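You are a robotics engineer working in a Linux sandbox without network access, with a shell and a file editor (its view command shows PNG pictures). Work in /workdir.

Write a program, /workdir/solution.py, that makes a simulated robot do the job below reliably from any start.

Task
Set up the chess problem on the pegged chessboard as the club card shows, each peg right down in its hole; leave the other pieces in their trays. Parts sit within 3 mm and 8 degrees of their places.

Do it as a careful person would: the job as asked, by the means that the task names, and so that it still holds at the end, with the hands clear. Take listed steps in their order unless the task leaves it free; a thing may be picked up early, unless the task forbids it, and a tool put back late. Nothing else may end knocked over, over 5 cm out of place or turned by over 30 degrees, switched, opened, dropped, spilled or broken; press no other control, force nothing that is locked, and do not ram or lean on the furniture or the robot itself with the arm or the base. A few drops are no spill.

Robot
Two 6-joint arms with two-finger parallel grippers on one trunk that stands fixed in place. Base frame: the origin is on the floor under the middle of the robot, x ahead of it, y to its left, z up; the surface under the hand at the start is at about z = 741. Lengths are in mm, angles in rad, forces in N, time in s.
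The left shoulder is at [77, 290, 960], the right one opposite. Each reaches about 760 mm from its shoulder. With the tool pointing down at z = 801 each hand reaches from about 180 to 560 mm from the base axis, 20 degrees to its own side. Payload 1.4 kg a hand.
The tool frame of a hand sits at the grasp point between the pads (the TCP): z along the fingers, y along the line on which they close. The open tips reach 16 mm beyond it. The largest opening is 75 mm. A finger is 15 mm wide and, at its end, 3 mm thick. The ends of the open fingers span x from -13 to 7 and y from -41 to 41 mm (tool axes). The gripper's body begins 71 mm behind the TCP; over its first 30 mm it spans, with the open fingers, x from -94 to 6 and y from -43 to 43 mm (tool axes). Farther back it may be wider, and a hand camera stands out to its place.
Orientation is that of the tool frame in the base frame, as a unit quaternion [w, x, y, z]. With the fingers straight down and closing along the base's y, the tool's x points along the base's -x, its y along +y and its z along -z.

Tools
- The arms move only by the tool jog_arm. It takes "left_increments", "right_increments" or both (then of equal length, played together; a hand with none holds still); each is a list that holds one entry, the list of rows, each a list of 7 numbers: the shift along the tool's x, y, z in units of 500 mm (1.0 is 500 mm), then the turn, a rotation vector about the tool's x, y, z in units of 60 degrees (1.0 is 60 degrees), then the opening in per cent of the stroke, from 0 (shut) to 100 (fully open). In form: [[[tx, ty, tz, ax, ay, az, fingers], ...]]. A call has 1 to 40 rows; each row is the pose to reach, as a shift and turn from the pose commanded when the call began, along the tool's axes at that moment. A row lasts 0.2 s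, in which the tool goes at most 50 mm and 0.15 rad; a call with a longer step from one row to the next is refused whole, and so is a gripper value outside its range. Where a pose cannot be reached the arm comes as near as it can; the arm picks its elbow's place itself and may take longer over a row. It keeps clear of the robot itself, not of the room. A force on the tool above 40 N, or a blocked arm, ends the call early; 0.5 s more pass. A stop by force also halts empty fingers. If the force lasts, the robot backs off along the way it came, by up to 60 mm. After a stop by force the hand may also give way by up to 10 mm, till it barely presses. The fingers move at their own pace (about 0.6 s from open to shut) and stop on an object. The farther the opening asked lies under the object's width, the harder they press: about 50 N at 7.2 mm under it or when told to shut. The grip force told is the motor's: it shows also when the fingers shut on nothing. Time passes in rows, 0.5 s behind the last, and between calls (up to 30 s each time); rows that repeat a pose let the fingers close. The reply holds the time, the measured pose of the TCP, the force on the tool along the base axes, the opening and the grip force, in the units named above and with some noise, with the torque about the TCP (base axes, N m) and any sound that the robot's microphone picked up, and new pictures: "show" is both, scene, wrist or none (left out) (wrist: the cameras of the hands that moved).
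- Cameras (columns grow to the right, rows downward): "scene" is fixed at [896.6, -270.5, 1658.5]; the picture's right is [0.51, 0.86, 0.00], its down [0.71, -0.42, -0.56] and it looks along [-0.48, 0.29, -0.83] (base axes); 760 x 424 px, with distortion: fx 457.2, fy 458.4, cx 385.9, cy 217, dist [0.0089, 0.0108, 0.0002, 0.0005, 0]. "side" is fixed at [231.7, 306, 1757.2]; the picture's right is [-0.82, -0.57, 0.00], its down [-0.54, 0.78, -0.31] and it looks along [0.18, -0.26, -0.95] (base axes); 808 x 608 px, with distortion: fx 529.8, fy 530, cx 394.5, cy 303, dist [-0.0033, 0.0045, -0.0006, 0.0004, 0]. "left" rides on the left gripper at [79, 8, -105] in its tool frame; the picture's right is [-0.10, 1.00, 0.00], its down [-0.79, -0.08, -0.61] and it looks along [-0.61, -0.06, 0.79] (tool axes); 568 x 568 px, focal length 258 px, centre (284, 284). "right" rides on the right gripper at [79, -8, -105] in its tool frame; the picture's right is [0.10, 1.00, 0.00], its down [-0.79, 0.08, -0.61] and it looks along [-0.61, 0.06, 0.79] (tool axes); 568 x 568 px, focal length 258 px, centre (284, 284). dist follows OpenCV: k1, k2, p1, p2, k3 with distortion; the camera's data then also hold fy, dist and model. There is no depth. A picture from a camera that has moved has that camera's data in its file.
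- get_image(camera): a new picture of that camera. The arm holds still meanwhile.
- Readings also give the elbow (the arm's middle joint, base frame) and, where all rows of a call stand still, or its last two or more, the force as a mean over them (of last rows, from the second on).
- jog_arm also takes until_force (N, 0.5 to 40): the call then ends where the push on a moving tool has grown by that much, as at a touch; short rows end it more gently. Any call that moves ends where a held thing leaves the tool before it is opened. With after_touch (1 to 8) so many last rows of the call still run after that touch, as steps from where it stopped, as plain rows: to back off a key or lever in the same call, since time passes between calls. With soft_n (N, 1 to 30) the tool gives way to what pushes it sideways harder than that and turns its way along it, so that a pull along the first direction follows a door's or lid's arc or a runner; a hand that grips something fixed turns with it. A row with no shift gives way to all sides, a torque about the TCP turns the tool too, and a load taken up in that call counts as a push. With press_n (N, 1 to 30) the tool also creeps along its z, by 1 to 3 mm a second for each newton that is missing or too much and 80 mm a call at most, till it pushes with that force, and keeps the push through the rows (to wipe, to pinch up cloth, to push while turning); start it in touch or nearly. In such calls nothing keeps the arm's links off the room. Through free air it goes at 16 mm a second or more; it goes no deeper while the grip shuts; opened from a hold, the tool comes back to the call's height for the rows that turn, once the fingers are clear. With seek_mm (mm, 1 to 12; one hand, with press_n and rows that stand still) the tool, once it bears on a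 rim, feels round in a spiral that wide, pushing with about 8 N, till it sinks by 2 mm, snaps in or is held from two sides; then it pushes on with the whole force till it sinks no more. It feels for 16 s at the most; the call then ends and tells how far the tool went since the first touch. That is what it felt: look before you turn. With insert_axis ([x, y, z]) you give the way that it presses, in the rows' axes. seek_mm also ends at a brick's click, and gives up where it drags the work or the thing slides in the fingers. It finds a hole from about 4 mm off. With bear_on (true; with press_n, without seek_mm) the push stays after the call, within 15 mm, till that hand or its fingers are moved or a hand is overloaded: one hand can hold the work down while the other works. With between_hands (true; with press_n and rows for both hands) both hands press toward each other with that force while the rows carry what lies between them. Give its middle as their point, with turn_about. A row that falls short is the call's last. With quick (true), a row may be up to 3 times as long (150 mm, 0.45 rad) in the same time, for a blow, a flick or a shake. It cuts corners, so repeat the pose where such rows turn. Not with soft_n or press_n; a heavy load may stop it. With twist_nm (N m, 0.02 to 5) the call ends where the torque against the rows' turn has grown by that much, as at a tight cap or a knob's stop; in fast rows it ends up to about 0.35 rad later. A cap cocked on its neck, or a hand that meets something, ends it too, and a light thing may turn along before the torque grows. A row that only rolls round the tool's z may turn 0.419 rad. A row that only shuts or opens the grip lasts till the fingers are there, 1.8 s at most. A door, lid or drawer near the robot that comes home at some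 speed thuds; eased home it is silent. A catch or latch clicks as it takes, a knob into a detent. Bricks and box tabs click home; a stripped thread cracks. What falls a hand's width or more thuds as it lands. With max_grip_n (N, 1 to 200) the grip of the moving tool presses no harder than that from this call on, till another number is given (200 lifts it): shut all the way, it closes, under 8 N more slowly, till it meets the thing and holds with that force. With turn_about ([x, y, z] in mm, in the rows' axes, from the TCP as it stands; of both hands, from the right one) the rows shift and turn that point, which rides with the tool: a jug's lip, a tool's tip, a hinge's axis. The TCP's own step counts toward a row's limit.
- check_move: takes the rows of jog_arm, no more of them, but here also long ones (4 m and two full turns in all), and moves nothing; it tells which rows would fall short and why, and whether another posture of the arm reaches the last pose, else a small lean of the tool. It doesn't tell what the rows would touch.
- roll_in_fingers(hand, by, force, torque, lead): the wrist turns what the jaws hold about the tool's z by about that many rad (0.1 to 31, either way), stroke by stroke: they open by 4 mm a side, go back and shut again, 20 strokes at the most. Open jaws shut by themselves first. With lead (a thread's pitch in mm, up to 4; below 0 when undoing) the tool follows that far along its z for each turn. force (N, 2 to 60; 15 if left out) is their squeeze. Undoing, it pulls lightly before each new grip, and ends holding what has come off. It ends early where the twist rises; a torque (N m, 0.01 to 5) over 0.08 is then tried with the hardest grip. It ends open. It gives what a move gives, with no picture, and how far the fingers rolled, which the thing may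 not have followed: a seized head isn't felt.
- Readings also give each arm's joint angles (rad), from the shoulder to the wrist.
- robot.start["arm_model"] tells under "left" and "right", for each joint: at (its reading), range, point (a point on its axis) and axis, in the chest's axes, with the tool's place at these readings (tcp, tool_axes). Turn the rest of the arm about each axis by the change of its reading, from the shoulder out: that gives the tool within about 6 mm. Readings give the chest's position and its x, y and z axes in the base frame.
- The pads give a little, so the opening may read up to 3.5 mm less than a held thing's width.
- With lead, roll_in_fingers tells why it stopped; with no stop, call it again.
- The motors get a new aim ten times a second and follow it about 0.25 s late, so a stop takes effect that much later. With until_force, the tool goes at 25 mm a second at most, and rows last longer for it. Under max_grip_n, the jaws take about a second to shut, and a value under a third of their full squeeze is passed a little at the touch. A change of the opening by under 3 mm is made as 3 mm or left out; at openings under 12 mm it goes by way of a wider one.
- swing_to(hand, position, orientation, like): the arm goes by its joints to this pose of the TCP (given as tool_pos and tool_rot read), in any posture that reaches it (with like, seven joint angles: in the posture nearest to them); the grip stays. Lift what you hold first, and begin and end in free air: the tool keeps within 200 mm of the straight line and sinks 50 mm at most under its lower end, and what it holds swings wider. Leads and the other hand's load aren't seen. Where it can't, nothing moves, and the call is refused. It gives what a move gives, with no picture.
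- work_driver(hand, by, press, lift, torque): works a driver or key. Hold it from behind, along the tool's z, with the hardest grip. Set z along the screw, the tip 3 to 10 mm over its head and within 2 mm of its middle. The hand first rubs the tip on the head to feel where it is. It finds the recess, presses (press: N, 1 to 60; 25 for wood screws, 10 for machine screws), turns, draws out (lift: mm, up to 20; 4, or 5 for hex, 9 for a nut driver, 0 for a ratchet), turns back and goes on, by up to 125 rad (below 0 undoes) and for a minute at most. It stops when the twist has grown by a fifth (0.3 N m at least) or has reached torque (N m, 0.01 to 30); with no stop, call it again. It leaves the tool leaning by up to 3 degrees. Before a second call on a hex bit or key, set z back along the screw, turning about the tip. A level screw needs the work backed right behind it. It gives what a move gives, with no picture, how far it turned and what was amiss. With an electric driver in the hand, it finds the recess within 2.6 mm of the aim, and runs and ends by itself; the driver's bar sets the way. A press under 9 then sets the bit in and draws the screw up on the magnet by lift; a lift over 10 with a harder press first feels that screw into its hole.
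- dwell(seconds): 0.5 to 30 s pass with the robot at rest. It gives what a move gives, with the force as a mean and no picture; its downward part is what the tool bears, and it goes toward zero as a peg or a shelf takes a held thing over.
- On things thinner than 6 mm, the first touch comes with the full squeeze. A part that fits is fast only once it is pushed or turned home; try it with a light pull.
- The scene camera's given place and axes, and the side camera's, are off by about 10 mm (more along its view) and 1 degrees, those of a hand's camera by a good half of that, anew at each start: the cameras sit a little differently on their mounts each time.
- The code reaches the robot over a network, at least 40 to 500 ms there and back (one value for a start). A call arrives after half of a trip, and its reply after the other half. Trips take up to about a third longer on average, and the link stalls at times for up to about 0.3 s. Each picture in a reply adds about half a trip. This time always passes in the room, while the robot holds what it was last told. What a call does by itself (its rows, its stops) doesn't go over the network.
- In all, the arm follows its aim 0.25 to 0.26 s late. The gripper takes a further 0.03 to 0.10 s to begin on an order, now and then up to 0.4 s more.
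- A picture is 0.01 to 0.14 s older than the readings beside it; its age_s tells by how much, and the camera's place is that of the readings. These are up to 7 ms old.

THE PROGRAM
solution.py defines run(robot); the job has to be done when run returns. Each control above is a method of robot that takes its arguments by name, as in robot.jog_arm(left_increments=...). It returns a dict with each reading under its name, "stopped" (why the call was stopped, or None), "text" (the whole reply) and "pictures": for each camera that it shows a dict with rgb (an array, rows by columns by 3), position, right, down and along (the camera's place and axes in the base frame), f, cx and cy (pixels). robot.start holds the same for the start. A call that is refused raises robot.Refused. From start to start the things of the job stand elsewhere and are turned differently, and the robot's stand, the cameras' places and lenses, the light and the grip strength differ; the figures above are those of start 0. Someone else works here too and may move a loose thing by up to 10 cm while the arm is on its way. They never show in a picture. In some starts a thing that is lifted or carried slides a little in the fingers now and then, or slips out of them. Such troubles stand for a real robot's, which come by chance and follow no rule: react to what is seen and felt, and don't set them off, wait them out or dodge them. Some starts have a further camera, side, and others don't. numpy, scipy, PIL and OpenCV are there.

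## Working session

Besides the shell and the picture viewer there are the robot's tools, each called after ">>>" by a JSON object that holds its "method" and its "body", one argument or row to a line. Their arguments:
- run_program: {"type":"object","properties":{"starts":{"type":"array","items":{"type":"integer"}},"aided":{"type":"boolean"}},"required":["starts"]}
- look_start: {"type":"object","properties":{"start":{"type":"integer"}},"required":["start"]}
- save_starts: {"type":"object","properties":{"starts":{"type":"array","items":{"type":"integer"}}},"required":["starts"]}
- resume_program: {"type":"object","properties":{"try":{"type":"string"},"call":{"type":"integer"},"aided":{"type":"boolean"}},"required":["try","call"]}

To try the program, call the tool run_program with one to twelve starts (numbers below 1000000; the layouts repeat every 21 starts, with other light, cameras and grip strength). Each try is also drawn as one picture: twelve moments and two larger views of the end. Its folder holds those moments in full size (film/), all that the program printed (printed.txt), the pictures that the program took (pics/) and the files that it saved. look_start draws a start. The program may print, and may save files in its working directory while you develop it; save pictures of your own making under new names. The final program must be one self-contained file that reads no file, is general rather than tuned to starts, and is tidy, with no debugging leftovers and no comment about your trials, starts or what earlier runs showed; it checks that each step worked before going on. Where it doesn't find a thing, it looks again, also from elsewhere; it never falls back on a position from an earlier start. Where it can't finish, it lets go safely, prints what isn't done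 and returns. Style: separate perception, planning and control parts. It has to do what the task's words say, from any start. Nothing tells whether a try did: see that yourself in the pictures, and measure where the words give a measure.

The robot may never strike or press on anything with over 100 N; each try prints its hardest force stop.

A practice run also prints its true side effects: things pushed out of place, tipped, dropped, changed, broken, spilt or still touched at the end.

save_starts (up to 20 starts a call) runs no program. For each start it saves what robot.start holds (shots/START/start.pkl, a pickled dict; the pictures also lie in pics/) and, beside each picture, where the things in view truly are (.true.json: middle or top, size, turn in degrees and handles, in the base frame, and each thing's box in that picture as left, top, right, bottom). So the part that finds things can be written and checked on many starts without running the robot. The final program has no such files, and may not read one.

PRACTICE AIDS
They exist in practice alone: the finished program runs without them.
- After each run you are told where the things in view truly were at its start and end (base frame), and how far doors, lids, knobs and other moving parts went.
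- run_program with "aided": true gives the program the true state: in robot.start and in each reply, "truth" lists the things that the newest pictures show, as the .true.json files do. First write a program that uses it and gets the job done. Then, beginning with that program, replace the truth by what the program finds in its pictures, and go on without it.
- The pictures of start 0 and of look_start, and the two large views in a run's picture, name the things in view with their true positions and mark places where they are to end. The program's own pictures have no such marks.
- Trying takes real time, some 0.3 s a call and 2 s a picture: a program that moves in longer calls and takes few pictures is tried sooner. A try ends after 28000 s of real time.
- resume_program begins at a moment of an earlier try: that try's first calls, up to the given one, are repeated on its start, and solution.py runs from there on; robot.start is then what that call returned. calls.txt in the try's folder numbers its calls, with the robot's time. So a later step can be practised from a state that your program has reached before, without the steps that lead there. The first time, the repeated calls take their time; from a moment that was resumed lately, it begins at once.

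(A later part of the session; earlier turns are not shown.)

```bash
cd /workdir; cat src/m_handling.py
```

```text
# ======================================================================================
# Control: handling a piece.
# ======================================================================================

class Handler:
    """Handles one piece with one hand. At a hole, the other hand's camera helps."""

    FIRM_GRIP, LOOSE_GRIP = 34.0, 6.0

    def __init__(self, crew, piece, hold):
        self.crew, self.scene, self.piece, self.hold = crew, crew.scene, piece, hold
        self.hand, self.arm = hold.hand, crew.arms[hold.hand]
        self.goal = piece.frame @ hold.tool  # The tool pose that is being worked toward.
        self.grip = None  # While the piece is held: the piece as it lies in the tool's frame.

    def _aim_at_piece(self, least_agreement=Tracker.GOOD_FIT):
        """Looks at the resting piece; returns the tool pose for the hold."""
        view = self.crew.look(self.hand, self.piece.middle)
        spot = self.piece.at(self.hold.height)
        seen, agreement = self.scene.sighted([view], self.piece, self.hold.height)
        if self.scene.lose_vanished([view], spot) or agreement < least_agreement:
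            raise Setback(f"things round the {self.piece} aren't where they were")
        correction = seen.at(self.hold.height) - spot + (self.arm.tool - view.tool)[:3, 3]
        return shifted(self.piece.frame @ self.hold.tool, correction)

    def _reach(self):
        """Brings the hand down to the hold in stages, looking at each; returns the way back up."""
        goal = self.goal
        up = unit(UP - goal[:3, 1] * goal[2, 1])
        top = out_of(self.piece.frame, self.piece.shape.corners)[:, 2].max()
        clear = up * (top + 11 - out_of(goal, FINGERTIP * UP)[2])
        self.crew.park(OTHER[self.hand])
        self.crew.travel(self.hand, shifted(goal, clear + 30 * up), self.hold.opening, 20.0)
        self.arm.glide(shifted(self._aim_at_piece(), clear))
        goal = self._aim_at_piece()
        self.arm.settle(goal[:3, 3] + clear - 3 * up, tolerance=(1.0, 1.0, 3.0))
        self.arm.nudge(goal[:3, 3] + up - self.arm.tool[:3, 3], 4.0)
        tolerance = np.array([1.2, 1.2, 2.0 if self.piece.upright else 0.9])
        blind = Room(self.scene, self.arm.eye, ignore=[self.piece]).hidden_share(goal, self.piece.core) > 0.6
        for leniency in np.array([[0.3, 0.3, 0.3], [0.8, 0.8, 1.6], [2.0, 2.0, 3.0]]):
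            self.arm.settle(goal[:3, 3], tolerance=tolerance + leniency / 3, tries=3)
            if not blind:
                goal = self._aim_at_piece(0.8 * Tracker.GOOD_FIT)
            if norm((goal[:3, 3] - self.arm.tool[:3, 3]) / (tolerance + leniency)) < 1:
                return clear
        raise Setback(f"the fingers don't get down to the {self.piece}")

    def shove(self, stroke):
        clear = self._reach()
        end = self.arm.tool[:3, 3] + stroke
        self.arm.nudge(stroke, 2.0)
        self.arm.nudge(max((end - self.arm.tool[:3, 3]) @ unit(stroke), 0) * unit(stroke), 2.0)
        self.arm.rise(clear[2] + 20)
        height = self.hold.height
        seen, agreement = self.scene.sighted([self.crew.look(self.hand, end)], self.piece, height)
        if agreement > Tracker.GOOD_FIT and norm(seen.at(height) - self.piece.at(height)) < 2.5:
            raise Setback(f"the shove hasn't moved the {self.piece}")

    def pick(self):
        self._reach()
        self.arm.set_fingers(0.0, max_grip_n=self.FIRM_GRIP)
        self.scene.pieces.remove(self.piece)
        grip = replace(self.piece, frame=inverse(self.hold.tool))
        turn = turn_of(aligning(grip.axis, grip.axis * [1, abs(grip.axis[1]) > 0.85, 1]))
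        self.grip = grip.moved(np.r_[0, 0, 0, turn], grip.at(self.hold.height))
        self._check_fingers()
        self.arm.rise(16, 4.0)
        self.arm.rise(14, 7.0)
        hidden_by_fingers = self.hold.height == ON_PEG and self.grip.axis[0] < 0
        if not hidden_by_fingers:
            self._measure([self.crew.look(self.hand, self.piece.middle)])

    @property
    def held(self):
        """The held piece, where it is now."""
        return replace(self.grip, frame=self.arm.tool @ self.grip.frame)

    def _check_fingers(self):
        if self.arm.shut_on_nothing:
            raise Setback(f"the {self.piece} isn't in the fingers")

    def _measure(self, views, doubt=1.0):
        """Measures how the piece lies in the fingers; the first view is this hand's."""
        self._check_fingers()
        held, axes = self.held, views[0].tool[:3, :3]
        off_middle, most = self.grip.at(self.hold.height)[1], 0.7 if held.shape.round else 3.0
        held.frame = shifted(held.frame, (np.clip(off_middle, -most, most) - off_middle) * axes[:, 1])
        seen, agreement = Tracker(self.scene, views, held).follow_held(held, held.at(self.hold.height), axes, doubt)
        if agreement < Tracker.GOOD_FIT:
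            raise Setback(f"the {self.piece} isn't seen in the fingers")
        self.grip = replace(seen, frame=inverse(self.arm.tool) @ seen.frame)

    def _carry(self, tool):
        self.crew.travel(self.hand, tool, margin=16.0, load=balls_of([self.grip]))
        self._check_fingers()

    def _let_go(self, opening):
        """Opens the fingers and takes them up, clear of the piece."""
        self.piece.frame, self.grip = self.held.frame, None
        self.scene.pieces.append(self.piece)
        self.arm.set_fingers(opening)
        self.arm.rise(42)

    def lay_down(self, *choices):
        """Lays the held piece down like one of some stops, from the first list that has a feasible one."""
        for stops in choices:
            tool = plan_laying(self.crew.room(self.hand), self.grip, self.arm.opening, stops)
            if tool is not None:
                break
        else:
            raise Setback(f"there is no way to lay the {self.piece} down")
        self.goal = tool
        self._carry(shifted(tool, 45 * UP))
        self.crew.look(self.hand, tool[:3, 3])
        self.arm.glide(shifted(tool, 3 * UP))
        self.arm.settle(tool[:3, 3], tolerance=(4.0, 4.0, 1.0), tries=3)
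        self._let_go(self.arm.opening + 12)

    def _plan_entry(self, hole, near=None):
        plan = plan_entry(Room(self.scene, self.arm.eye), self.grip, self.hold.height, self.arm.opening, hole, near)
        if plan is None:
            raise Setback(f"the {self.piece} can't be set in as it is held")
        self.goal = plan[0]
        return plan

    def _watch(self, hole):
        """Measures the held piece with both cameras; returns where its peg's tip is from the hole."""
        self._measure([self.crew.look(hand, hole) for hand in (self.hand, OTHER[self.hand])], 0.6)
        if self.crew.confused:
            raise Setback("the board isn't where it was")
        return self.held.at(0.0) - hole

    def _post_lookout(self, entry):
        """Brings the other camera to where it will see the peg go in."""
        entering = replace(self.grip, frame=entry @ self.grip.frame)
        lookout = best_lookout(self.crew.room(OTHER[self.hand]), entering, (entry @ self.arm.eye.mount)[:3, 3],
                               placed(entry, hand_balls(self.hand, self.arm.opening)))
        if lookout is None:
            raise Setback("the other camera has no sight of the hole")
        self.crew.travel(OTHER[self.hand], lookout)

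    def _come_over(self, hole):
        """Brings the peg over a hole and the other camera beside it; returns the opening to let go
        with. Where the piece turns out to lie otherwise in the fingers, the hand comes in anew."""
        entry, _ = self._plan_entry(hole)
        for _ in range(4):
            self.crew.park(OTHER[self.hand])
            self._carry(shifted(entry, 32 * UP))
            self._measure([self.crew.look(self.hand, hole)])
            entry, _ = self._plan_entry(hole, entry)
            if self.arm.turn_to(entry) > 14 * DEG:
                continue
            self.arm.glide(shifted(entry, 15 * UP))
            self._post_lookout(entry)
            self._watch(hole)
            entry, opening = self._plan_entry(hole, entry)
            if self.arm.turn_to(entry) < 14 * DEG:
                self.arm.glide(shifted(entry, 6 * UP), 4.0)
                return opening
        raise Setback(f"the {self.piece} doesn't stay put in the fingers")

    def _aim_tip(self, hole):
        """Brings the peg's tip just over the hole's middle."""
        for tolerance in (0.8, 0.9, 1.1, 1.3):
            tip = self.held.at(0.0) - hole
            if tip[2] < 4 < norm(tip[:2]):
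                self.arm.rise(7 - tip[2], 3.0)
            self.arm.settle(hole + 2.5 * UP, self.grip.at(0.0), (0.5, 0.5, 1.6))
            if norm(self._watch(hole)[:2]) < tolerance:
                break

    def _lower_tip(self, hole, depth):
        """Lowers the peg's tip to a depth in the hole, or till it is held up. Returns how deep it is
        seen in the hole, whose place then also tells how the piece leans."""
        travel = self.held.at(0.0)[2] - hole[2] + depth + 9
        while travel > 1 and not self.arm.resists(-UP):
            miss = hole - depth * UP - self.held.at(0.0)
            if miss[2] > -0.7:
                break
            sink = min(max(-miss[2], 1.0), 4.0, travel)
            self.arm.nudge(0.5 * level(miss).clip(-1.5, 1.5) - sink * UP, 2.0)
            travel -= sink
        tip = self._watch(hole)
        if tip[2] > -1.5 or norm(tip[:2]) > max(3.0, 0.5 - 0.8 * tip[2]):
            return 0.0
        self._peg_is_at(hole + tip[2] / 2 * UP)
        return -tip[2]

    def _peg_is_at(self, place):
        """Takes the piece to have swung in the fingers so that its axis runs through a place."""
        pivot = self.grip.at(self.hold.height)
        swing = aligning(self.grip.axis, pivot - into(self.arm.tool, place))
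        self.grip = self.grip.moved(np.r_[0, 0, 0, turn_of(swing)], pivot)

    def _stand_up(self, hole, depth):
        """With the peg's tip in the hole, leads the piece upright; it swings in the loosened grip."""
        self.arm.set_fingers(0.0, max_grip_n=self.LOOSE_GRIP)
        pivot, tip = self.grip.at(self.hold.height), hole - np.clip(depth - 1, 3.5, 6) * UP
        for axis in (unit(self.held.axis + UP), UP):
            self.arm.settle(tip + self.hold.height * axis, pivot, (1.5, 1.5, 2.0), 3)
        self._peg_is_at(tip)

    def _enter(self, hole):
        """Sets the peg's tip into the hole, stands the piece up and lowers it; tells if it is in."""
        self._aim_tip(hole)
        for upright in np.array([5, 5.5, 7]) * DEG:
            lean = angle_between(self.held.axis, UP)
            depth = self._lower_tip(hole, np.interp(lean / DEG, [5, 10, 25], [6.5, 5.0, 3.5]))
            if not depth:
                break
            if angle_between(self.held.axis, UP) < upright:
                return self._lower_tip(hole, PEG_LENGTH) > 6
            self._stand_up(hole, depth)
        return False

    def _back_out(self, hole):
        """Lifts the peg clear of the board, takes a firm grip again and measures the piece."""
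        self.arm.rise(5 + max(hole[2] - self.held.at(0.0)[2], 0), 3.0)
        self.arm.set_fingers(0.0, max_grip_n=self.FIRM_GRIP)
        self._watch(hole)

    def set_in(self, hole):
        """Sets the held piece right down in a hole, lets go and checks that it sits there."""
        opening, planned = self._come_over(hole), self.grip
        for misses in itertools.count(1):
            if self._enter(hole):
                break
            self._back_out(hole)
            if misses == 6:
                raise Setback(f"the peg of the {self.piece} doesn't go in")
            if misses == 3:
                self.scene.failed_poses.append(self.goal)
            if misses == 3 or angle_between(self.grip.axis, planned.axis) > 10 * DEG:
                opening, planned = self._come_over(hole), self.grip
        self._let_go(opening)
        if not self.scene.check_seat([self.crew.look(hand, hole) for hand in HANDS], self.piece, hole):
            raise Setback(f"the {self.piece} isn't seen sitting in its hole")

    def recover(self, stops):
        """After a setback: gets the hand clear and lays down what it still holds."""
        for _ in range(3):
            self.scene.failed_poses.append(self.goal)
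            if self.grip is not None and self.arm.shut_on_nothing:
                self.piece.frame, self.grip = self.held.frame, None
                self.scene.lose(self.piece)
            try:
                if self.arm.tool[2, 3] < TABLE + OVER_ANY_PIECE:
                    self.arm.rise(25)
                self.crew.park(OTHER[self.hand])
                if self.grip is not None:
                    self.lay_down(stops)
                return
            except Setback as setback:
                print(f"Trying another way out, as {setback}.")
        if self.grip is not None:
            self._put_down_here()

    def _put_down_here(self):
        """Lowers the held piece to just above whatever is beneath it, and lets go."""
        drops = np.arange(0, 400, 2.0)
        balls = np.vstack([hand_balls(self.hand, self.arm.opening + 8), balls_of([self.grip])])
        gaps = self.crew.room(self.hand).gap(shifted(self.arm.tool, -np.outer(drops, UP)), balls)
        self.arm.nudge(-drops[np.argmax(gaps < 2)] * UP, 6.0)
        self._let_go(self.arm.opening + 8)
```

```bash
cd /workdir; cat src/n_job.py
```

```text
# ======================================================================================
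# Control: the job.
# ======================================================================================

class Job:
    """Fills the card's squares, far ones first, and looks again after every setback."""

    MOST_STEPS = 12  # For one square.

    def __init__(self, robot):
        self.crew = Crew(robot)
        self.scene, self.steps = self.crew.scene, {}

    def _occupant(self, square):
        """The right piece if it sits on its square, else None."""
        hole = self.scene.board.hole(square)
        return next((piece for piece in self.scene.pieces
                     if piece.name == self.scene.problem[square] and piece.sits_in(hole)), None)

    def open_squares(self):
        """The squares still to be filled: those far off and those that will be hemmed in come first."""
        holes = {square: self.scene.board.hole(square) for square in self.scene.problem}
        urgency = {square: hole[0] + 12 * sum(norm(hole - other) < 1.2 * SQUARE for other in holes.values())
                   for square, hole in holes.items() if self._occupant(square) is None}
        return sorted(urgency, key=urgency.get, reverse=True)

    def _candidates(self, square):
        placed_well = [self._occupant(other) for other in self.scene.problem]
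        return [piece for piece in self.scene.pieces
                if piece.name == self.scene.problem[square] and piece not in placed_well]

    def _router(self, piece, ignore=()):
        return Router(self.scene, [arm.eye for arm in self.crew.arms.values()], piece, ignore)

    def _areas(self):
        """The frames of the table's parts: the trays from the left, then the table's front and the board."""
        board = self.scene.board.frame
        fronts = [pose(about(UP, -np.pi / 2), board[:3, 3] + [-240, aside, 0]) for aside in (-200, 200)]
        return sorted((tray.frame for tray in self.scene.trays), key=lambda frame: -frame[1, 3]) + fronts + [board]

    def _search_for(self, square):
        """Looks for a piece for a square: where it was last seen, then all over the table."""
        frames = self._areas()
        for piece in [lost for lost in self.scene.lost if lost.name == self.scene.problem[square]]:
            self.crew.examine(piece, (-50, -15, 20, 55), 170)
            frames.sort(key=lambda frame: norm(frame[:3, 3] - piece.middle))
        for frame in frames:
            if not self._candidates(square):
                self.crew.survey(frame, (50 - 5 * (self.steps[square] % 4)) * DEG)
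        if not self._candidates(square):
            self.steps[square] += self.MOST_STEPS // 3
            raise Setback(f"the {' '.join(self.scene.problem[square])} isn't found")

    def _handle(self, router, plan):
        """Carries out a route's next move, or a shove."""
        handler = Handler(self.crew, router.piece, plan.hold)
        try:
            if isinstance(plan, Shove):
                handler.shove(plan.stroke)
                return
            handler.pick()
            if plan.stop.upright:
                handler.set_in(plan.stop.at(PEG_LENGTH))
            else:
                handler.lay_down([plan.stop], router.table_spots)
        except Setback:
            handler.recover(router.table_spots)
            raise

    def _make_way(self, router, least_gain):
        """For a piece that is hard to take: moves a needed neighbour that is in the way to a spare
        hole, or shoves the piece, if that lowers the risk by enough. Tells if it did either."""
        piece, wanted = router.piece, router.taking_risk - least_gain
        needed = [other for square in self.open_squares() for other in self._candidates(square) if other is not piece]
        for other in needed:
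            if norm(other.middle - piece.middle) < 200 and self._router(piece, [other]).taking_risk + 0.3 < wanted:
                its_router = self._router(other)
                route = its_router.route_to(its_router.spare_holes)
                if route.hold is not None:
                    self._handle(its_router, route)
                    return True
        shove = Shove() if piece.upright else plan_shove(self.scene, router.rooms.values(), piece)
        if shove.risk < wanted:
            self._handle(router, shove)
            return True
        return False

    def _advance(self, square):
        """Takes a piece one move nearer to a square."""
        hole = self.scene.board.hole(square)
        self.steps[square] += 1
        if not self._candidates(square):
            self._search_for(square)
            return
        piece = max(self._candidates(square),
                    key=lambda one: 2000 * min(one.agreement, 0.68) + 150 * one.upright - norm(one.middle - hole))
        if not self.scene.is_seated(piece):
            for tray in self.scene.trays:
                if tray.gap(piece.middle) < 50:
                    self.crew.check_tray(tray)
            self.crew.examine(piece)
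            piece = next((seen for seen in self._candidates(square) if norm(seen.middle - piece.middle) < 25), None)
            if piece is None:
                return
        router = self._router(piece)
        if router.taking_risk < 2.4 or not self._make_way(router, 0.8 + 0.2 * self.steps[square]):
            route = router.route_to([standing_in(piece, hole)])
            if route.hold is None:
                self.steps[square] += self.MOST_STEPS // 3
                raise Setback(f"there is no way for the {piece} to {square}")
            self._handle(router, route)

    def _persist(self, step, *choices):
        """Carries out a step with each of some choices in turn, till it works."""
        for choice in choices[:-1]:
            try:
                return step(choice)
            except Setback as setback:
                print(f"Looking again, as {setback}.")
        return step(choices[-1])

    def take_stock(self):
        """Finds board, trays and pieces. Pieces that were set on the board are taken to have gone with it."""
        seated = [replace(piece, frame=inverse(self.scene.board.frame) @ piece.frame)
                  for piece in self.scene.pieces + self.scene.lost if self.scene.is_seated(piece)]
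        self._persist(self.crew.find_furniture, 4, 6, 8)
        self.scene.pieces = [replace(piece, frame=self.scene.board.frame @ piece.frame) for piece in seated]
        self.scene.problem = self.scene.problem or self.crew.read_card()
        if seated:
            self.crew.inspect_board()
        for frame in self._areas()[:4 if self.steps else 2]:
            self._persist(partial(self.crew.survey, frame), 40 * DEG, 30 * DEG)
        self.steps, self.crew.surprises = dict.fromkeys(self.scene.problem, 0), 0

    def work(self):
        """Works till a look over the board shows the job done, which it tells, or till it is stuck."""
        inspections = 0
        while not self.crew.confused and inspections < 4:
            squares = [square for square in self.open_squares() if self.steps[square] < self.MOST_STEPS]
            if self.open_squares() and not squares:
                break
            try:
                if squares:
                    self._advance(squares[0])
                else:
                    inspections += 1
                    self.crew.inspect_board()
                    if not self.open_squares():
                        return True
            except Setback as setback:
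                print(f"Looking again, as {setback}.")
        return False

    def clear_hands(self):
        for hand in HANDS * 2:
            try:
                self.crew.park(hand)
            except Setback as setback:
                print(f"The {hand} hand isn't out of the way yet, as {setback}.")

    def undone(self):
        """What is left to do, in words."""
        if self.scene.board is None or not self.scene.problem:
            return "the board, the trays or the card couldn't be made out"
        return ", ".join(f"no {' '.join(self.scene.problem[square])} is seen on {square}"
                         for square in self.open_squares()) or "the last look over the board"


def run(robot):
    job = Job(robot)
    for _ in range(4):
        try:
            job.take_stock()
            done = job.work()
        except Setback as setback:
            print(f"Starting over, as {setback}.")
            done = False
        job.clear_hands()
        if done:
            print("The problem is set up.")
            return
    print(f"Not done: {job.undone()}.")
```

```bash
cd /workdir; cat src/k_arm.py src/l_crew.py
```

```text
# ======================================================================================
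# Control: one arm.
# ======================================================================================

class Setback(Exception):
    """A step didn't work; the scene has to be looked at again."""


class Arm:
    """Moves a hand to true poses, closing the loop on its readings, and takes its pictures."""

    MOST_PUSH = 10.0

    def __init__(self, robot, hand):
        self.robot, self.hand = robot, hand
        self._take_in(robot.start)
        self.command, self.last_shift, self.aim = self.reading, np.zeros(3), FULL_OPENING
        picture = (robot.start if hand in robot.start["pictures"] else robot.get_image(camera=hand))["pictures"][hand]
        self.eye = Eye(hand, picture, self.reading)

    def _take_in(self, reply):
        joints = np.delete(np.array(reply[f"{self.hand}_joint angles"], float), 2)
        self.reading = pose(tool_at(self.hand, joints)[:3, :3], reply[f"{self.hand}_tool_pos"])
        self.opening = float(reply[f"{self.hand}_grip_width"])
        self.force = np.array(reply.get(f"{self.hand}_mean force", reply[f"{self.hand}_contact_force"]), float)

    @property
    def tool(self):
        return self.eye.errors.true_pose(self.reading)

    @property
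    def shut_on_nothing(self):
        return self.opening < 2

    def turn_to(self, tool):
        return norm(twist_between(self.tool, tool)[3:])

    def resists(self, way):
        """Tells if something pushes back against a direction by more than the joints' friction does."""
        return -self.force @ unit(way) > self.MOST_PUSH

    def _play(self, commands, **options):
        """Runs through commanded poses, a row each; returns the last reply."""
        for begin in range(0, len(commands), 40):
            batch = unstretched(self.hand, np.array(commands[begin:begin + 40]))
            steps = inverse(self.command) @ batch
            rows = np.c_[steps[:, :3, 3] / 500, turn_of(steps) / (60 * DEG),
                         np.full(len(steps), np.clip(100 * self.aim / FULL_OPENING, 0, 100))]
            try:
                reply = self.robot.jog_arm(**{f"{self.hand}_increments": [rows.tolist()]}, **options)
            except self.robot.Refused as refusal:
                raise Setback(f"the {self.hand} arm refused a move: {refusal}") from None
            self._take_in(reply)
            self.command, self.last_shift = batch[-1], (batch[-1] - self.command)[:3, 3]
            lag = norm(self.command[:3, 3] - self.reading[:3, 3])
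            if reply["stopped"] or "would meet" in reply["text"] or lag > 40:
                self._take_in(self.robot.dwell(seconds=1.0))
                self.command = self.reading
                raise Setback(f"the {self.hand} arm stopped short ({reply['stopped'] or 'out of reach'})")
        return reply

    def follow(self, tools, step=30.0):
        """Goes through true tool poses, at most a step (mm) a row."""
        sag = np.clip(self.command[2, 3] - self.reading[2, 3], 0, 15) * UP
        fine = [self.command]
        for reading in self.eye.errors.reading_for(np.array(tools)):
            fine.extend(straight(fine[-1], shifted(reading, sag), step / 5, 0.025))
        commands = [self.command]
        for here, following in zip(fine, fine[1:]):
            twist = twist_between(commands[-1], following)
            if norm(twist[:3]) > step or norm(twist[3:]) > 0.125:
                commands.append(here)
        self._play(commands[1:] + fine[-1:] * 3)

    def nudge(self, shift, step=3.0, turn=(0, 0, 0)):
        """Shifts and turns the commanded pose, which keeps its lead over sag and friction."""
        commands = list(straight(self.command, twisted(self.command, np.r_[shift, turn]), step, 0.05))
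        self._play(commands + commands[-1:])

    def rise(self, height, step=5.0):
        """Goes straight up, after giving up any push downward."""
        self.nudge((height + max(self.reading[2, 3] - self.command[2, 3], 0)) * UP, step)

    def glide(self, tool, step=6.0):
        """Goes straight to a true pose nearby."""
        twist = twist_between(self.reading, self.eye.errors.reading_for(tool))
        self.nudge(twist[:3], step, twist[3:] * (norm(twist[3:]) > 1.0 * DEG))

    def settle(self, place, point=(0, 0, 0), tolerance=(0.7, 0.7, 1.5), tries=5):
        """Brings a point of the tool to a true place against sag and friction, but no farther down
        than onto what lies beneath."""
        landed = False
        for _ in range(tries):
            if self.resists(-UP) and not landed:
                landed = True
                self.rise(0)
            miss = place - out_of(self.tool, point)
            if landed:
                miss[2] = max(miss[2], 0)
            if norm(miss / tolerance) < 1:
                break
            gain = np.where(miss * self.last_shift > 0, 0.85, 0.6)  # The arm overshoots on turning back.
            self.nudge(gain * miss * (np.abs(miss) > 0.4 * np.array(tolerance)))

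    def set_fingers(self, opening, **options):
        self.aim = opening
        self._play([self.command] * 3, **options)

    def look(self):
        reply = self.robot.get_image(camera=self.hand)
        view = self.eye.view(reply["pictures"][self.hand], self.opening)
        self.reading = view.reading
        return view
# ======================================================================================
# Control: looking around.
# ======================================================================================

class Crew:
    """Both arms in their scene: moves them through free air and has them look at things."""

    def __init__(self, robot):
        self.scene = Scene()
        self.arms = {hand: Arm(robot, hand) for hand in HANDS}
        self.surprises = 0  # How often the board or a tray wasn't seen where it was expected.

    @property
    def confused(self):
        return self.surprises >= 4

    def room(self, hand):
        return Room(self.scene, self.arms[hand].eye, self.arms[OTHER[hand]].tool)

    def travel(self, hand, tool, opening=FULL_OPENING, margin=25.0, load=None):
        """Takes a hand to a pose through free air, with an opening or with a load."""
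        arm = self.arms[hand]
        if load is None:
            balls = hand_balls(hand, arm.opening, opening)
        else:
            balls = np.vstack([hand_balls(hand, arm.opening), load])
        room = self.room(hand)
        for share in (1.0, 0.55):
            way = plan_way(room, arm.tool, room.within_reach(tool), balls, share * margin)
            if way is not None:
                break
        else:
            raise Setback(f"there is no free way for the {hand} arm")
        if load is None:
            if arm.aim != opening and way[0, 2, 3] > arm.tool[2, 3] + margin / 2:
                arm.follow(way[:1], 15.0)
            arm.aim = opening
        arm.follow(way)

    def park(self, hand):
        """Takes an empty hand out of the way; where that is blocked, it first edges into the open."""
        arm, place = self.arms[hand], parked(self.scene, hand)
        for tries_left in (3, 2, 1, 0):
            try:
                if norm(arm.tool[:3, 3] - place[:3, 3]) > 40:
                    self.travel(hand, place)
                return
            except Setback:
                if not tries_left:
                    raise
                arm.nudge(way_out(self.room(hand), arm.tool, hand_balls(hand, arm.opening)), 6.0)

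    def hand_for(self, spot):
        """The hand that is nearer to a spot; the other one makes way."""
        hand = min(HANDS, key=lambda hand: norm(spot - shoulder(hand)))
        self.park(OTHER[hand])
        return hand

    def look(self, hand, point):
        """A new view whose pose is corrected by the landmarks near a point."""
        arm, other = self.arms[hand], self.arms[OTHER[hand]]
        view = arm.look()
        view.block(placed(other.tool, hand_balls(other.hand, other.opening), 0.8))
        expected, landmarks = view.tool, self.scene.landmarks_near(point)
        arm.eye.locate(view, landmarks)
        self.surprises += is_missing(view, landmarks[0]) or norm((view.tool - expected)[:3, 3]) > 18
        return view

    def look_at(self, hand, target, distance, turn, elevation):
        """A view of a target, from a direction turned aside from the arm's own."""
        heading = bearing(target - shoulder(hand)) + turn
        tool = best_viewpoint(self.room(hand), target, distance, heading, elevation, self.arms[hand].tool)
        if tool is None:
            raise Setback(f"the {hand} arm has no place to look from")
        self.travel(hand, tool)
        return self.look(hand, target)

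    def _get_bearings(self, hand, least):
        """Looks over the table, at least so many times, till the camera's mount and the board are found."""
        arm, views = self.arms[hand], []
        self.park(OTHER[hand])
        for tool in overviews(hand):
            self.travel(hand, tool)
            views.append(arm.look())
            mount = measure_mount(views) if len(views) >= least else None
            if mount is None:
                continue
            arm.eye.mount = mount
            for view in views:
                view.mount = mount
            seen = [frame for frame in map(Board.search, views) if frame is not None]
            if len(seen) >= 2:
                self.scene.board = self.scene.board or Board(set_level(seen[-1]))
                return [view for view in views if arm.eye.locate_afresh(view, self.scene.board)]
        raise Setback(f"the {hand} camera doesn't find the board")

    def find_furniture(self, looks):
        """Finds the board and the trays, with all that was known of them and of the arms' errors forgotten."""
        self.scene.forget()
        for arm in self.arms.values():
            arm.eye.errors = ArmErrors(arm.hand)
        views = [view for hand in HANDS for view in self._get_bearings(hand, looks)]
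        self.scene.trays = Tray.search(views, self.scene.board)
        if len(self.scene.trays) < 2:
            raise Setback("a tray isn't found")

    def check_tray(self, tray):
        """Measures where a tray stands beside the board, as a slight push moves it."""
        hand, views = self.hand_for(tray.frame[:3, 3]), []
        for tool in overviews(hand)[1:3]:
            self.travel(hand, tool)
            views.append(self.arms[hand].look())
        views = [view for view in views if self.arms[hand].eye.locate(view, [self.scene.board])]
        self.surprises += not self.scene.refit_tray(views, tray)

    def read_card(self):
        """Looks at the card from one place after another till its diagram is clear."""
        card = Card(self.scene.board)
        for number, (distance, turn, hand) in enumerate(itertools.product((390, 460), (0, 14, -14), HANDS[::-1])):
            self.park(OTHER[hand])
            card.take_in(self.look_at(hand, card.middle + 50 * EY, distance, turn * DEG, 28 * DEG))
            problem = card.read(1.25 - 0.02 * number) if number else None
            if problem:
                return problem
        raise Setback("the card can't be read")

    def survey(self, frame, turn):
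        """Finds the pieces round a frame's origin, looking from directions turned aside both ways."""
        hand = self.hand_for(frame[:3, 3])
        corners = out_of(frame, rectangle(np.array([0, -15]), np.array([50, 55]), RACK_TOP))
        views = [self.look_at(hand, corner, 275, side * turn, 60 * DEG)
                 for side in (-1, 1) for corner in corners[::-side]]
        spots = out_of(frame, lattice(np.arange(-215, 216, 3), np.arange(-230, 165, 3)))
        self.scene.search([view for view in views if view.located], spots, afresh=True)

    def examine(self, piece, turns=(-42, 42), radius=120):
        """Has a close look at a piece's place: measures the piece, checks its neighbours and
        searches there for what is lost."""
        spot = level(piece.middle) + (TABLE + 20) * UP
        hand = self.hand_for(spot)
        views = [self.look_at(hand, spot, 230, turn * DEG, 58 * DEG) for turn in turns]
        if not any(view.located for view in views):
            self.surprises += 1
            raise Setback(f"nothing round the {piece} is where it was")
        self.scene.lose_vanished(views, spot)
        if piece in self.scene.pieces:
            self.scene.refit(views, piece)
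        spots = lattice(*[np.arange(-radius, radius + 1, 3)] * 2)
        self.scene.search(views, spot + spots[norm(spots) < radius])

    def inspect_board(self):
        """Looks over the board and gives up each piece that isn't right down in its hole any more."""
        middle, views = out_of(self.scene.board.frame, BOARD_TOP * UP), []
        for hand in HANDS:
            self.park(OTHER[hand])
            views += [self.look_at(hand, middle + [ahead, 50 * SIDE[hand], 0], 240, turn * SIDE[hand] * DEG, 45 * DEG)
                      for ahead, turn in ((-60, 30), (60, 30), (60, -35), (-60, -35))]
        for hole, piece in itertools.product(map(self.scene.board.hole, SQUARES), list(self.scene.pieces)):
            if piece.sits_in(hole):
                showing = [view for view in views if view.shows(piece.at([PEG_LENGTH, piece.shape.length])).all()]
                showing.sort(key=lambda view: norm(view.eye - hole) / norm(level(unit(view.eye - hole))))
                self.scene.check_seat(showing[:3] or views, piece, hole)
```

```bash
cd /workdir; cat src/e_pieces.py
```

```text
# ======================================================================================
# Perception: the pieces.
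# ======================================================================================

UNKNOWN, CLOTH, WOOD, RACK, SHADE, BORDER, DARK_SQUARE, LIGHT_SQUARE = range(8)
# What speaks for a piece in front of each of these: being brighter, bluer, greener; and a bias.
STANDING_OUT = {
    "white": np.float32([[0, 0, 0, 0], [12, -15, 3, -4.5], [4.5, 12, 14, -1.6], [10, 11, 12, -2.8],
                         [5.5, 4.5, 3, -2], [6, 2, 3, -3], [8, 8, 10, -3.5], [-3, 0, 0, -0.3]]),
    "black": np.float32([[0, 0, 0, 0], [-11, 2.5, -3, -4], [-8, 12, -2, -5.5], [-11, 12, 0, -4.8],
                         [-5, 15, 0, -2.6], [-6, 12, 0, -3], [-9, 12, 0, -5], [-8, 4, 0, -6.5]])}


def surfaces(view, scene):
    """For each pixel, the number of the face of table, tray or board that it would show if there
    were no pieces; and what each face is made of."""
    height, width = view.rgb.shape[:2]
    rays = view.rays(lattice(np.arange(height), np.arange(width))[:, 1::-1]).astype(np.float32)
    depth = (TABLE - view.eye[2]) / np.minimum(rays[:, 2], -1e-3)
    spot = view.eye + depth[:, None] * rays - scene.board.frame[:3, 3]
    faces = ((np.abs(spot[:, 0] + 100) < 290) & (np.abs(spot[:, 1]) < 560)).astype(np.uint8)
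    materials = [UNKNOWN, CLOTH, DARK_SQUARE, LIGHT_SQUARE]
    for frame, boxes in scene.solids(SEEN_TRAY):
        eye, ways = into(frame, view.eye), rays @ frame[:3, :3] + 1e-9
        close = np.flatnonzero(np.abs(eye + ways * ((RIM_TOP - eye[2]) / ways[:, 2:])).max(1) < 230)
        for number, (low, high) in enumerate(boxes):
            a, b = ((low - eye) / ways[close]).T, ((high - eye) / ways[close]).T
            entries = np.minimum(a, b)
            entry = np.maximum(np.maximum(*entries[:2]), entries[2])
            hit = (entry > 0) & (entry < np.minimum(np.maximum(a, b).min(0), depth[close]))
            pixels, side = close[hit], entries[:, hit].argmax(0)
            depth[pixels], faces[pixels] = entry[hit], len(materials) + side
            materials += [SHADE, SHADE, BORDER if len(boxes) == 1 else RACK if number == 1 else WOOD]
            if len(boxes) == 1:
                place = (eye + ways[pixels] * depth[pixels, None])[:, :2] / SQUARE
                square = np.where(norm(place % 1 - 0.5) * SQUARE < HOLE_RADIUS + 1, 0, 2 + np.floor(place).sum(1) % 2)
                faces[pixels] = np.where(np.abs(place).max(1) < 4, square, faces[pixels])
    return faces.reshape(height, width) * view.unmasked, np.array(materials)


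def backdrop(view, scene):
    """For each pixel: what lies behind it, and the logarithm of its colour over that thing's."""
    faces, materials = surfaces(view, scene)
    colours = np.log(cv2.GaussianBlur(view.colour, (0, 0), 0.7) + 12)
    contrast = np.zeros_like(colours)
    for face in np.flatnonzero(np.bincount(faces.ravel())[1:]) + 1:
        shown = faces == face
        contrast[shown] = colours[shown] - np.median(colours[shown][::3], axis=0)
    lighting = cv2.medianBlur(np.clip(128.5 + 150 * contrast[::4, ::4], 0, 255).astype(np.uint8), 35)
    lighting = (cv2.resize(lighting, faces.shape[::-1]).astype(np.float32) - 128) / 150
    return materials[faces], contrast - lighting


def evidence_in(view, scene):
    """For each colour of piece, an image from -1 (no such piece here) to 1 (there is one)."""
    if view.evidence is None:
        materials, contrast = backdrop(view, scene)
        red, green, blue = np.moveaxis(contrast, -1, 0)
        traits = np.dstack([green, blue - red, 2 * green - red - blue, np.ones_like(red)])
        white, black = (np.tanh(np.sum(traits * STANDING_OUT[colour][materials], -1) / 2) for colour in COLOURS)
        view.evidence = {"white": np.minimum(white, -black), "black": black}
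    return view.evidence


@dataclass(eq=False)
class Piece:
    colour: str
    shape: Shape
    frame: np.ndarray
    agreement: float = 1.0  # The share of its outline that was seen.

    def __str__(self):
        return " ".join(self.name)

    @property
    def name(self):
        return self.colour, self.shape.kind

    @property
    def axis(self):
        return self.frame[:3, 2]

    @property
    def middle(self):
        return self.at(self.shape.length / 2)

    @property
    def core(self):
        """Points along the axis of the piece's body."""
        return self.at(np.linspace(PEG_LENGTH + 4, self.shape.length - 8, 10))

    @property
    def upright(self):
        return self.axis[2] > np.cos(25 * DEG)

    def at(self, height):
        return self.frame[:3, 3] + np.multiply.outer(height, self.axis)

    def gap(self, points):
        return self.shape.gap(into(self.frame, points))

    def moved(self, twist, pivot):
        turn = rotation(twist[3:])
        return replace(self, frame=pose(turn, twist[:3] + pivot - turn @ pivot) @ self.frame)

    def sits_in(self, hole):
        foot = self.at(PEG_LENGTH) - hole
        return norm(foot[:2]) < 2.5 and abs(foot[2]) < 2.0 and self.axis[2] > np.cos(6 * DEG)

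    def _hulls(self, view):
        corners = out_of(self.frame, self.shape.corners)
        pixels, firsts = view.project(corners).astype(np.float32), self.shape.firsts
        return corners, pixels, [a + cv2.convexHull(pixels[a:b], returnPoints=False)[:, 0]
                                 for a, b in zip(firsts, firsts[1:])]

    def paint(self, view, image, value):
        """Fills the piece's silhouette in an image of the view; a standing piece's peg is out of sight."""
        _, pixels, hulls = self._hulls(view)
        if into(view.camera, self.middle)[2] > 40:
            for hull in hulls[1:] if self.upright else hulls:
                cv2.fillConvexPoly(image, np.round(8 * pixels[hull]).astype(np.int32), value, shift=3)
        return image

    def outline(self, view):
        """Points spread evenly over the piece's outline in a view, and the tangents there."""
        corners, pixels, hulls = self._hulls(view)
        starts, ends = np.concatenate(hulls), np.concatenate([np.roll(hull, -1) for hull in hulls])
        pixels = (pixels - pixels.min(0)) * (250 / max(np.ptp(pixels, axis=0).max(), 1)) + 5
        ways = pixels[ends] - pixels[starts]
        run = np.r_[0, np.cumsum(norm(ways))]
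        share, edge = np.modf(np.interp(np.arange(2, run[-1], 6), run, np.arange(len(run))))
        edge, share = edge.astype(int), share[:, None]
        filled = np.zeros((261, 261), np.uint8)
        for hull in hulls:
            cv2.fillConvexPoly(filled, np.round(8 * pixels[hull]).astype(np.int32), 1, shift=3)
        beside = pixels[starts[edge]] + share * ways[edge] + 3.5 * unit(ways[edge])[:, ::-1] * [1, -1]
        free = filled[tuple(np.round(beside).astype(int).T[::-1])] == 0
        first, last = corners[starts[edge[free]]], corners[ends[edge[free]]]
        return first + share[free] * (last - first), unit(last - first)


def balls_of(pieces):
    return np.vstack([np.zeros((0, 4))] + [placed(piece.frame, piece.shape.balls) for piece in pieces])


def standing_in(piece, hole):
    heading = bearing(piece.frame[:3, 0]) if piece.upright else 0.0
    return replace(piece, frame=pose(about(UP, heading), hole - PEG_LENGTH * UP))


class Study:
    """Some views, prepared for finding pieces of one colour among known other pieces."""

    COARSE = ((7, False), (5, False), (4, False), (3, False), (2, True), (2, True))
    FINE = ((3, False), (2, True), (2, True), (2, True))
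    GOOD_FIT = 0.5

    def __init__(self, scene, views, colour, others=()):
        self.scene, self.views, self.colour, self.others = scene, list(views), colour, []
        self.free = {view: view.unmasked.copy() for view in views}
        self.evidence = {view: evidence_in(view, scene)[colour].copy() for view in views}
        for other in others:
            self.exclude(other)

    def exclude(self, piece):
        self.others.append(piece)
        for view in self.views:
            taken = cv2.dilate(piece.paint(view, np.zeros_like(view.unmasked), 1), np.ones((3, 3), np.uint8)) > 0
            self.free[view][taken] = self.evidence[view][taken] = 0

    def views_of(self, point, most=6):
        """The nearest views that show a point."""
        views = [view for view in self.views if sample(self.free[view], view.project(point + 9 * DICE)).mean() > 0.4]
        return sorted(views, key=lambda view: norm(view.eye - point))[:most]

    def _measure(self, piece, view, reach, by_colour):
        """The piece's outline against the picture's edges: rows for its twist, misses, weights."""
        points, tangents = piece.outline(view)
        keep = (sample(self.free[view], view.project(points)) > 0) & ~self.scene.hides(view.eye, points)
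        pixels, normals, sensitivity = view.edge_geometry(points[keep], tangents[keep])
        image, full_rise = (view.colour, 22) if by_colour else (self.evidence[view], 1)
        miss, rise = find_steps(image, pixels, -normals, reach)
        return twist_rows(points[keep], sensitivity, piece.middle), -miss, np.clip(rise / full_rise, 0, 1)

    def fit(self, piece, stages, stiffness=np.zeros((6, 6)), most=6):
        """Moves the piece onto its outline in the views, held back by a stiffness about its middle.
        Returns the share of the outline that lies on edges."""
        views, middle = self.views_of(piece.middle, most), pose(origin=UP * piece.shape.length / 2)
        expected, agreement = piece.frame @ middle, 0.0
        for reach, by_colour in stages if views else ():
            rows, miss, strength = map(np.concatenate, zip(*(self._measure(piece, view, reach, by_colour)
                                                             for view in views)))
            weight = strength / (1 + (3 * miss / reach)**2)
            damping = np.diag([0.3] * 3 + [100.0] * 3)
            damping[3:, 3:] += 1e7 * piece.shape.round * np.outer(piece.axis, piece.axis)
            step = np.linalg.solve(rows.T @ (rows * weight[:, None]) + damping + stiffness,
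                                   rows.T @ (weight * miss) + stiffness @ twist_between(piece.frame @ middle, expected))
            piece.frame = twisted(piece.frame @ middle, step) @ inverse(middle)
            agreement = np.sum(strength * np.exp(-miss**2)) / (len(miss) + 10)
        return agreement

    def covered(self, piece, views):
        """How much evidence the piece's silhouette covers in a view, in square millimetres."""
        return np.mean([np.sum(self.evidence[view][piece.paint(view, np.zeros_like(view.unmasked), 1) > 0])
                        * into(view.camera, piece.middle)[2]**3 / norm(piece.middle - view.eye) / view.focal**2
                        for view in views])

    def is_sure(self, piece):
        """Whether a fitted piece lies on edges and stands out from what is round it well enough."""
        contrasts = []
        for view in self.views_of(piece.middle):
            inside = piece.paint(view, np.zeros_like(view.unmasked), 1)
            around = cv2.dilate(inside, np.ones((11, 11), np.uint8)) - inside
            contrasts.append(cv2.mean(self.evidence[view], inside)[0] - cv2.mean(self.evidence[view], around)[0])
        return bool(contrasts) and piece.agreement + 0.15 * np.mean(contrasts) > 0.7

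    def _fused(self, points, views, blur):
        """The mean evidence at points in space."""
        total, count = np.zeros((2, len(points)), np.float32)
        for view in views:
            pixels = view.project(points)
            total += sample(cv2.GaussianBlur(self.evidence[view], (0, 0), blur), pixels)
            count += sample(self.free[view], pixels)
        return total / np.maximum(count + 0.3, min(len(views), 3))

    def _guesses(self, seed, shapes, views):
        """For each shape, the few poses with the axis through a seed that fill the evidence best."""
        span, heights = np.arange(-64, 65, 2.0), np.arange(-8, 90, 2.0)
        cells = lattice(seed[0] + span, seed[1] + span, TABLE + heights)
        volume = self._fused(cells, views, 1.0) - 0.2
        volume[self.scene.ground_gap(cells) < -1] = -1.5
        volume = volume.reshape(len(span), len(span), -1)
        heading, lean = np.vstack([[0, 0], lattice(np.arange(0, 360, 10), [68, 81, 94, 106, 118])[:, :2]]).T * DEG
        turns = about(UP, heading) @ about(EY, lean)
        for shape in shapes:
            heights = np.arange(11, shape.length - 4, 3.0)[:, None, None]
            frames = pose(turns, seed - heights * turns[:, :, 2]).reshape(-1, 4, 4)
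            spots = (carried(frames, shape.filling[::41]) - cells[0]) / 2
            scores = ndimage.map_coordinates(volume, np.moveaxis(spots, -1, 0), order=0, cval=-1.5).mean(1)
            for _ in range(3):
                frame = frames[scores.argmax()]
                scores[frames[:, :3, 2] @ frame[:3, 2] > 0.6] = -np.inf
                for roll in shape.rolls:
                    yield Piece(self.colour, shape, frame @ pose(about(UP, roll)))
                if scores.max() < -0.05:
                    break

    def can_be(self, piece):
        """Whether the piece rests on something and runs through nothing."""
        points = np.vstack([piece.shape.corners, piece.shape.filling[::7]])
        body = out_of(piece.frame, points)
        gaps = np.min([self.scene.ground_gap(body)] + [other.gap(body) for other in self.others], axis=0)
        return gaps.min() < 3.5 and gaps[points[:, 2] > PEG_LENGTH].min() > -3.5

    def best_at(self, seed, shapes):
        """The piece that best explains the evidence round a seed point, or None."""
        views, ranked = self.views_of(seed), []
        for piece in self._guesses(seed, shapes, views) if len(views) > 1 else ():
            ranked.append((self.fit(piece, self.COARSE, most=4) * self.covered(piece, views[:4]), piece))
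        pieces = [piece for _, piece in sorted(ranked, key=lambda entry: -entry[0])[:4]]
        best = self.best_of(pieces, views)
        if best is None or best.agreement < Tracker.SURE_FIT:
            pieces = [self.on_edges(piece, views[:4]) for piece in pieces[:2] if piece.agreement > self.GOOD_FIT / 2]
            best = self.best_of(pieces + [best] * (best is not None), views)
        return best and self.identify(best)

    def on_edges(self, piece, views):
        """The piece moved onto sharp edges nearby, as its shadow may pass for evidence."""
        return Tracker(self.scene, views, piece).follow(piece, piece.middle, np.eye(3), Tracker.ROUGHLY_KNOWN)[0]

    def best_of(self, pieces, views, bonus=1.0):
        """Of some pieces, fitted to the views, the likeliest one, or None. The first has a bonus."""
        best, most = None, 40.0
        for piece in pieces:
            piece.agreement = self.fit(piece, self.COARSE[2:] + self.FINE[2:])
            score = piece.agreement * self.covered(piece, views) * (bonus if piece is pieces[0] else 1.0)
            if piece.agreement > self.GOOD_FIT and score > most and self.can_be(piece):
                best, most = piece, score
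        return best

    def identify(self, piece, bonus=1.0):
        """The likeliest piece of any kind with its foot where this one's is, or None."""
        others = [replace(piece, shape=shape, frame=piece.frame @ pose(about(UP, roll)))
                  for shape in SHAPES.values() for roll in shape.rolls]
        views = self.views_of(piece.middle)
        return self.best_of([replace(piece)] + others, views, bonus) if views else None

    def search(self, spots, shapes, patience=7):
        """All pieces of the shapes that stand or lie over some spots of the table."""
        seeds = (level(spots)[:, None] + np.outer(TABLE + np.arange(7, 39, 3), UP)).reshape(-1, 3)
        seeds = seeds[np.abs(self.scene.ground_gap(seeds) - 13) < 9]
        seeds, found = seeds[self._fused(seeds, self.views, 3.5) > 0.15], []
        while patience and len(seeds):
            core, body, around = (self._fused(seeds, self.views, blur) for blur in (3.5, 6.0, 16.0))
            scores = np.where(core + body > 0.3, core + body - 1.5 * around, -np.inf)
            if np.isinf(scores.max()):
                break
            piece = self.best_at(seeds[scores.argmax()], shapes)
            if piece is None or not self.is_sure(piece) or norm(level(spots - piece.middle)).min() > 10:
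                seeds, patience = seeds[norm(seeds - seeds[scores.argmax()]) > 15], patience - 1
            else:
                found.append(piece)
                self.exclude(piece)
                seeds = seeds[piece.gap(seeds) > 4]
        return found


class Tracker:
    """Follows a piece whose pose is nearly known by its edges alone, whatever lies behind it."""

    STEPS = np.arange(-20, 20.1, 0.5)
    TRIALS = np.vstack([np.zeros(6), np.random.default_rng(0).normal(size=(600, 6))])
    STIFFNESS, GOOD_FIT, SURE_FIT = 0.002, 0.47, 0.63
    # How far a piece may be from where it is expected: along, then about three axes.
    AT_REST = np.array([2.0, 2.0, 1.2, 1.5 * DEG, 1.5 * DEG, 3 * DEG])
    ROUGHLY_KNOWN = np.array([3.0, 3.0, 2.5, 5 * DEG, 5 * DEG, 5 * DEG])
    GRIPPED = np.array([2.5, 1.0, 2.5, 3 * DEG, 6 * DEG, 3 * DEG])
    IN_HOLE = np.array([1.0, 1.0, 2.4, 3 * DEG, 3 * DEG, 15 * DEG])

    def __init__(self, scene, views, piece):
        """Leaves out of each view the pieces in front of this one, and those of its own colour."""
        self.scene, self.free = scene, {}
        others = [other for other in scene.pieces if norm(other.middle - piece.middle) > 12]
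        for view in views:
            taken = np.zeros_like(view.unmasked)
            for other in others:
                if other.colour == piece.colour or norm(other.middle - view.eye) < norm(piece.middle - view.eye):
                    other.paint(view, taken, 1)
            self.free[view] = view.unmasked * (1 - cv2.dilate(taken, np.ones((3, 3), np.uint8)))

    def _across_outline(self, piece, pivot):
        """Rows for the piece's twist about a pivot, and the strength of edges across its outline.
        The peg counts twice."""
        rows, strengths = [], []
        for view, free in self.free.items():
            points, tangents = piece.outline(view)
            in_sight = (sample(free, view.project(points)) > 0) & ~self.scene.hides(view.eye, points)
            keep = np.repeat(np.arange(len(points)), in_sight * (1 + (into(piece.frame, points)[:, 2] < PEG_LENGTH)))
            pixels, normals, sensitivity = view.edge_geometry(points[keep], tangents[keep])
            pixels = pixels[:, None] + self.STEPS[:, None] * normals[:, None]
            rise = sample(view.colour, pixels + normals[:, None]) - sample(view.colour, pixels - normals[:, None])
            if piece.colour == "black":
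                rise = np.maximum(rise, 0)
            rows.append(twist_rows(points[keep], sensitivity, pivot))
            strengths.append(np.maximum(norm(rise) - 4, 0) * sample(free, pixels))
        return np.vstack(rows), np.vstack(strengths)

    def _improve(self, piece, pivot, ways, change, scatters):
        """Improves a change of pose: by trials of some scatters or, for none, by least squares."""
        for scatter in scatters:
            rows, strengths = self._across_outline(piece.moved(ways @ change, pivot), pivot + ways[:3] @ change)
            rows = rows @ ways
            if len(rows) < 15:
                return 0.0, change
            if scatter:
                trials = scatter * self.TRIALS
                worth = ndimage.gaussian_filter1d(strengths / (strengths + 15), 1 + 3 * scatter)
                steps = np.clip(2 * (trials @ rows.T - self.STEPS[0]) + 0.5, 0, len(self.STEPS) - 1).astype(int)
                scores = worth[np.arange(len(rows)), steps].mean(1) - self.STIFFNESS * norm(change + trials)**2
                change = change + trials[scores.argmax()]
            else:
                nearby = strengths * np.exp(-(self.STEPS / 1.8)**4)
                peaks = np.maximum(nearby - 0.7 * nearby.max(1, keepdims=True), 1e-6)
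                miss, strength = peaks @ self.STEPS / peaks.sum(1), np.minimum(nearby.max(1) / 14, 1)
                weighted = rows.T * strength / (1 + (miss / 0.8)**2)
                change = change + np.linalg.solve(weighted @ rows + 8 * np.eye(6), 1.3 * weighted @ miss - 4 * change)
        return np.sum(strength * np.exp(-(miss / 0.8)**2)) / (len(miss) + 10) - self.STIFFNESS * change @ change, change

    def follow(self, piece, pivot, axes, spreads):
        """The piece as it is seen, and the share of its outline that lies on edges. It may have
        shifted along and turned about some axes through a pivot, each by about its spread."""
        ways = np.kron(np.eye(2), axes) * spreads
        if piece.shape.round:
            ways[3:] -= np.outer(piece.axis, piece.axis) @ ways[3:]
        ranked = [(0.0, change) for change in self.TRIALS]
        for count, scatters in ((24, (0.6, 0.25, 0, 0)), (6, (0.5, 0.2, 0.1, 0, 0)), (2, (0.2, 0.05, 0, 0, 0, 0))):
            ranked = sorted((self._improve(piece, pivot, ways, change, scatters) for _, change in ranked[:count]),
                            key=lambda entry: -entry[0])
        agreement, change = ranked[0]
        return piece.moved(ways @ change, pivot), agreement

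    def follow_held(self, piece, pivot, tool_axes, doubt):
        """The same for a piece in the fingers, which may have swung far round their closing line."""
        spreads = self.GRIPPED * (1 if piece.shape.round else np.array([1, 1.5, 1, 2.5, 1, 2.5]))
        best, most = None, -np.inf
        for swing, factor in ((0, doubt), (0, 2.0), (20, 1.2), (-20, 1.2), (40, 1.2), (-40, 1.2)):
            if swing == 0 or most < self.SURE_FIT:
                swung = piece.moved(np.r_[0, 0, 0, swing * DEG * tool_axes[:, 1]], pivot)
                seen, agreement = self.follow(swung, pivot, tool_axes, factor * spreads)
                score = agreement - 0.12 * angle_between(seen.axis, piece.axis)
                if score > most:
                    best, most = (seen, agreement), score
        return best
```

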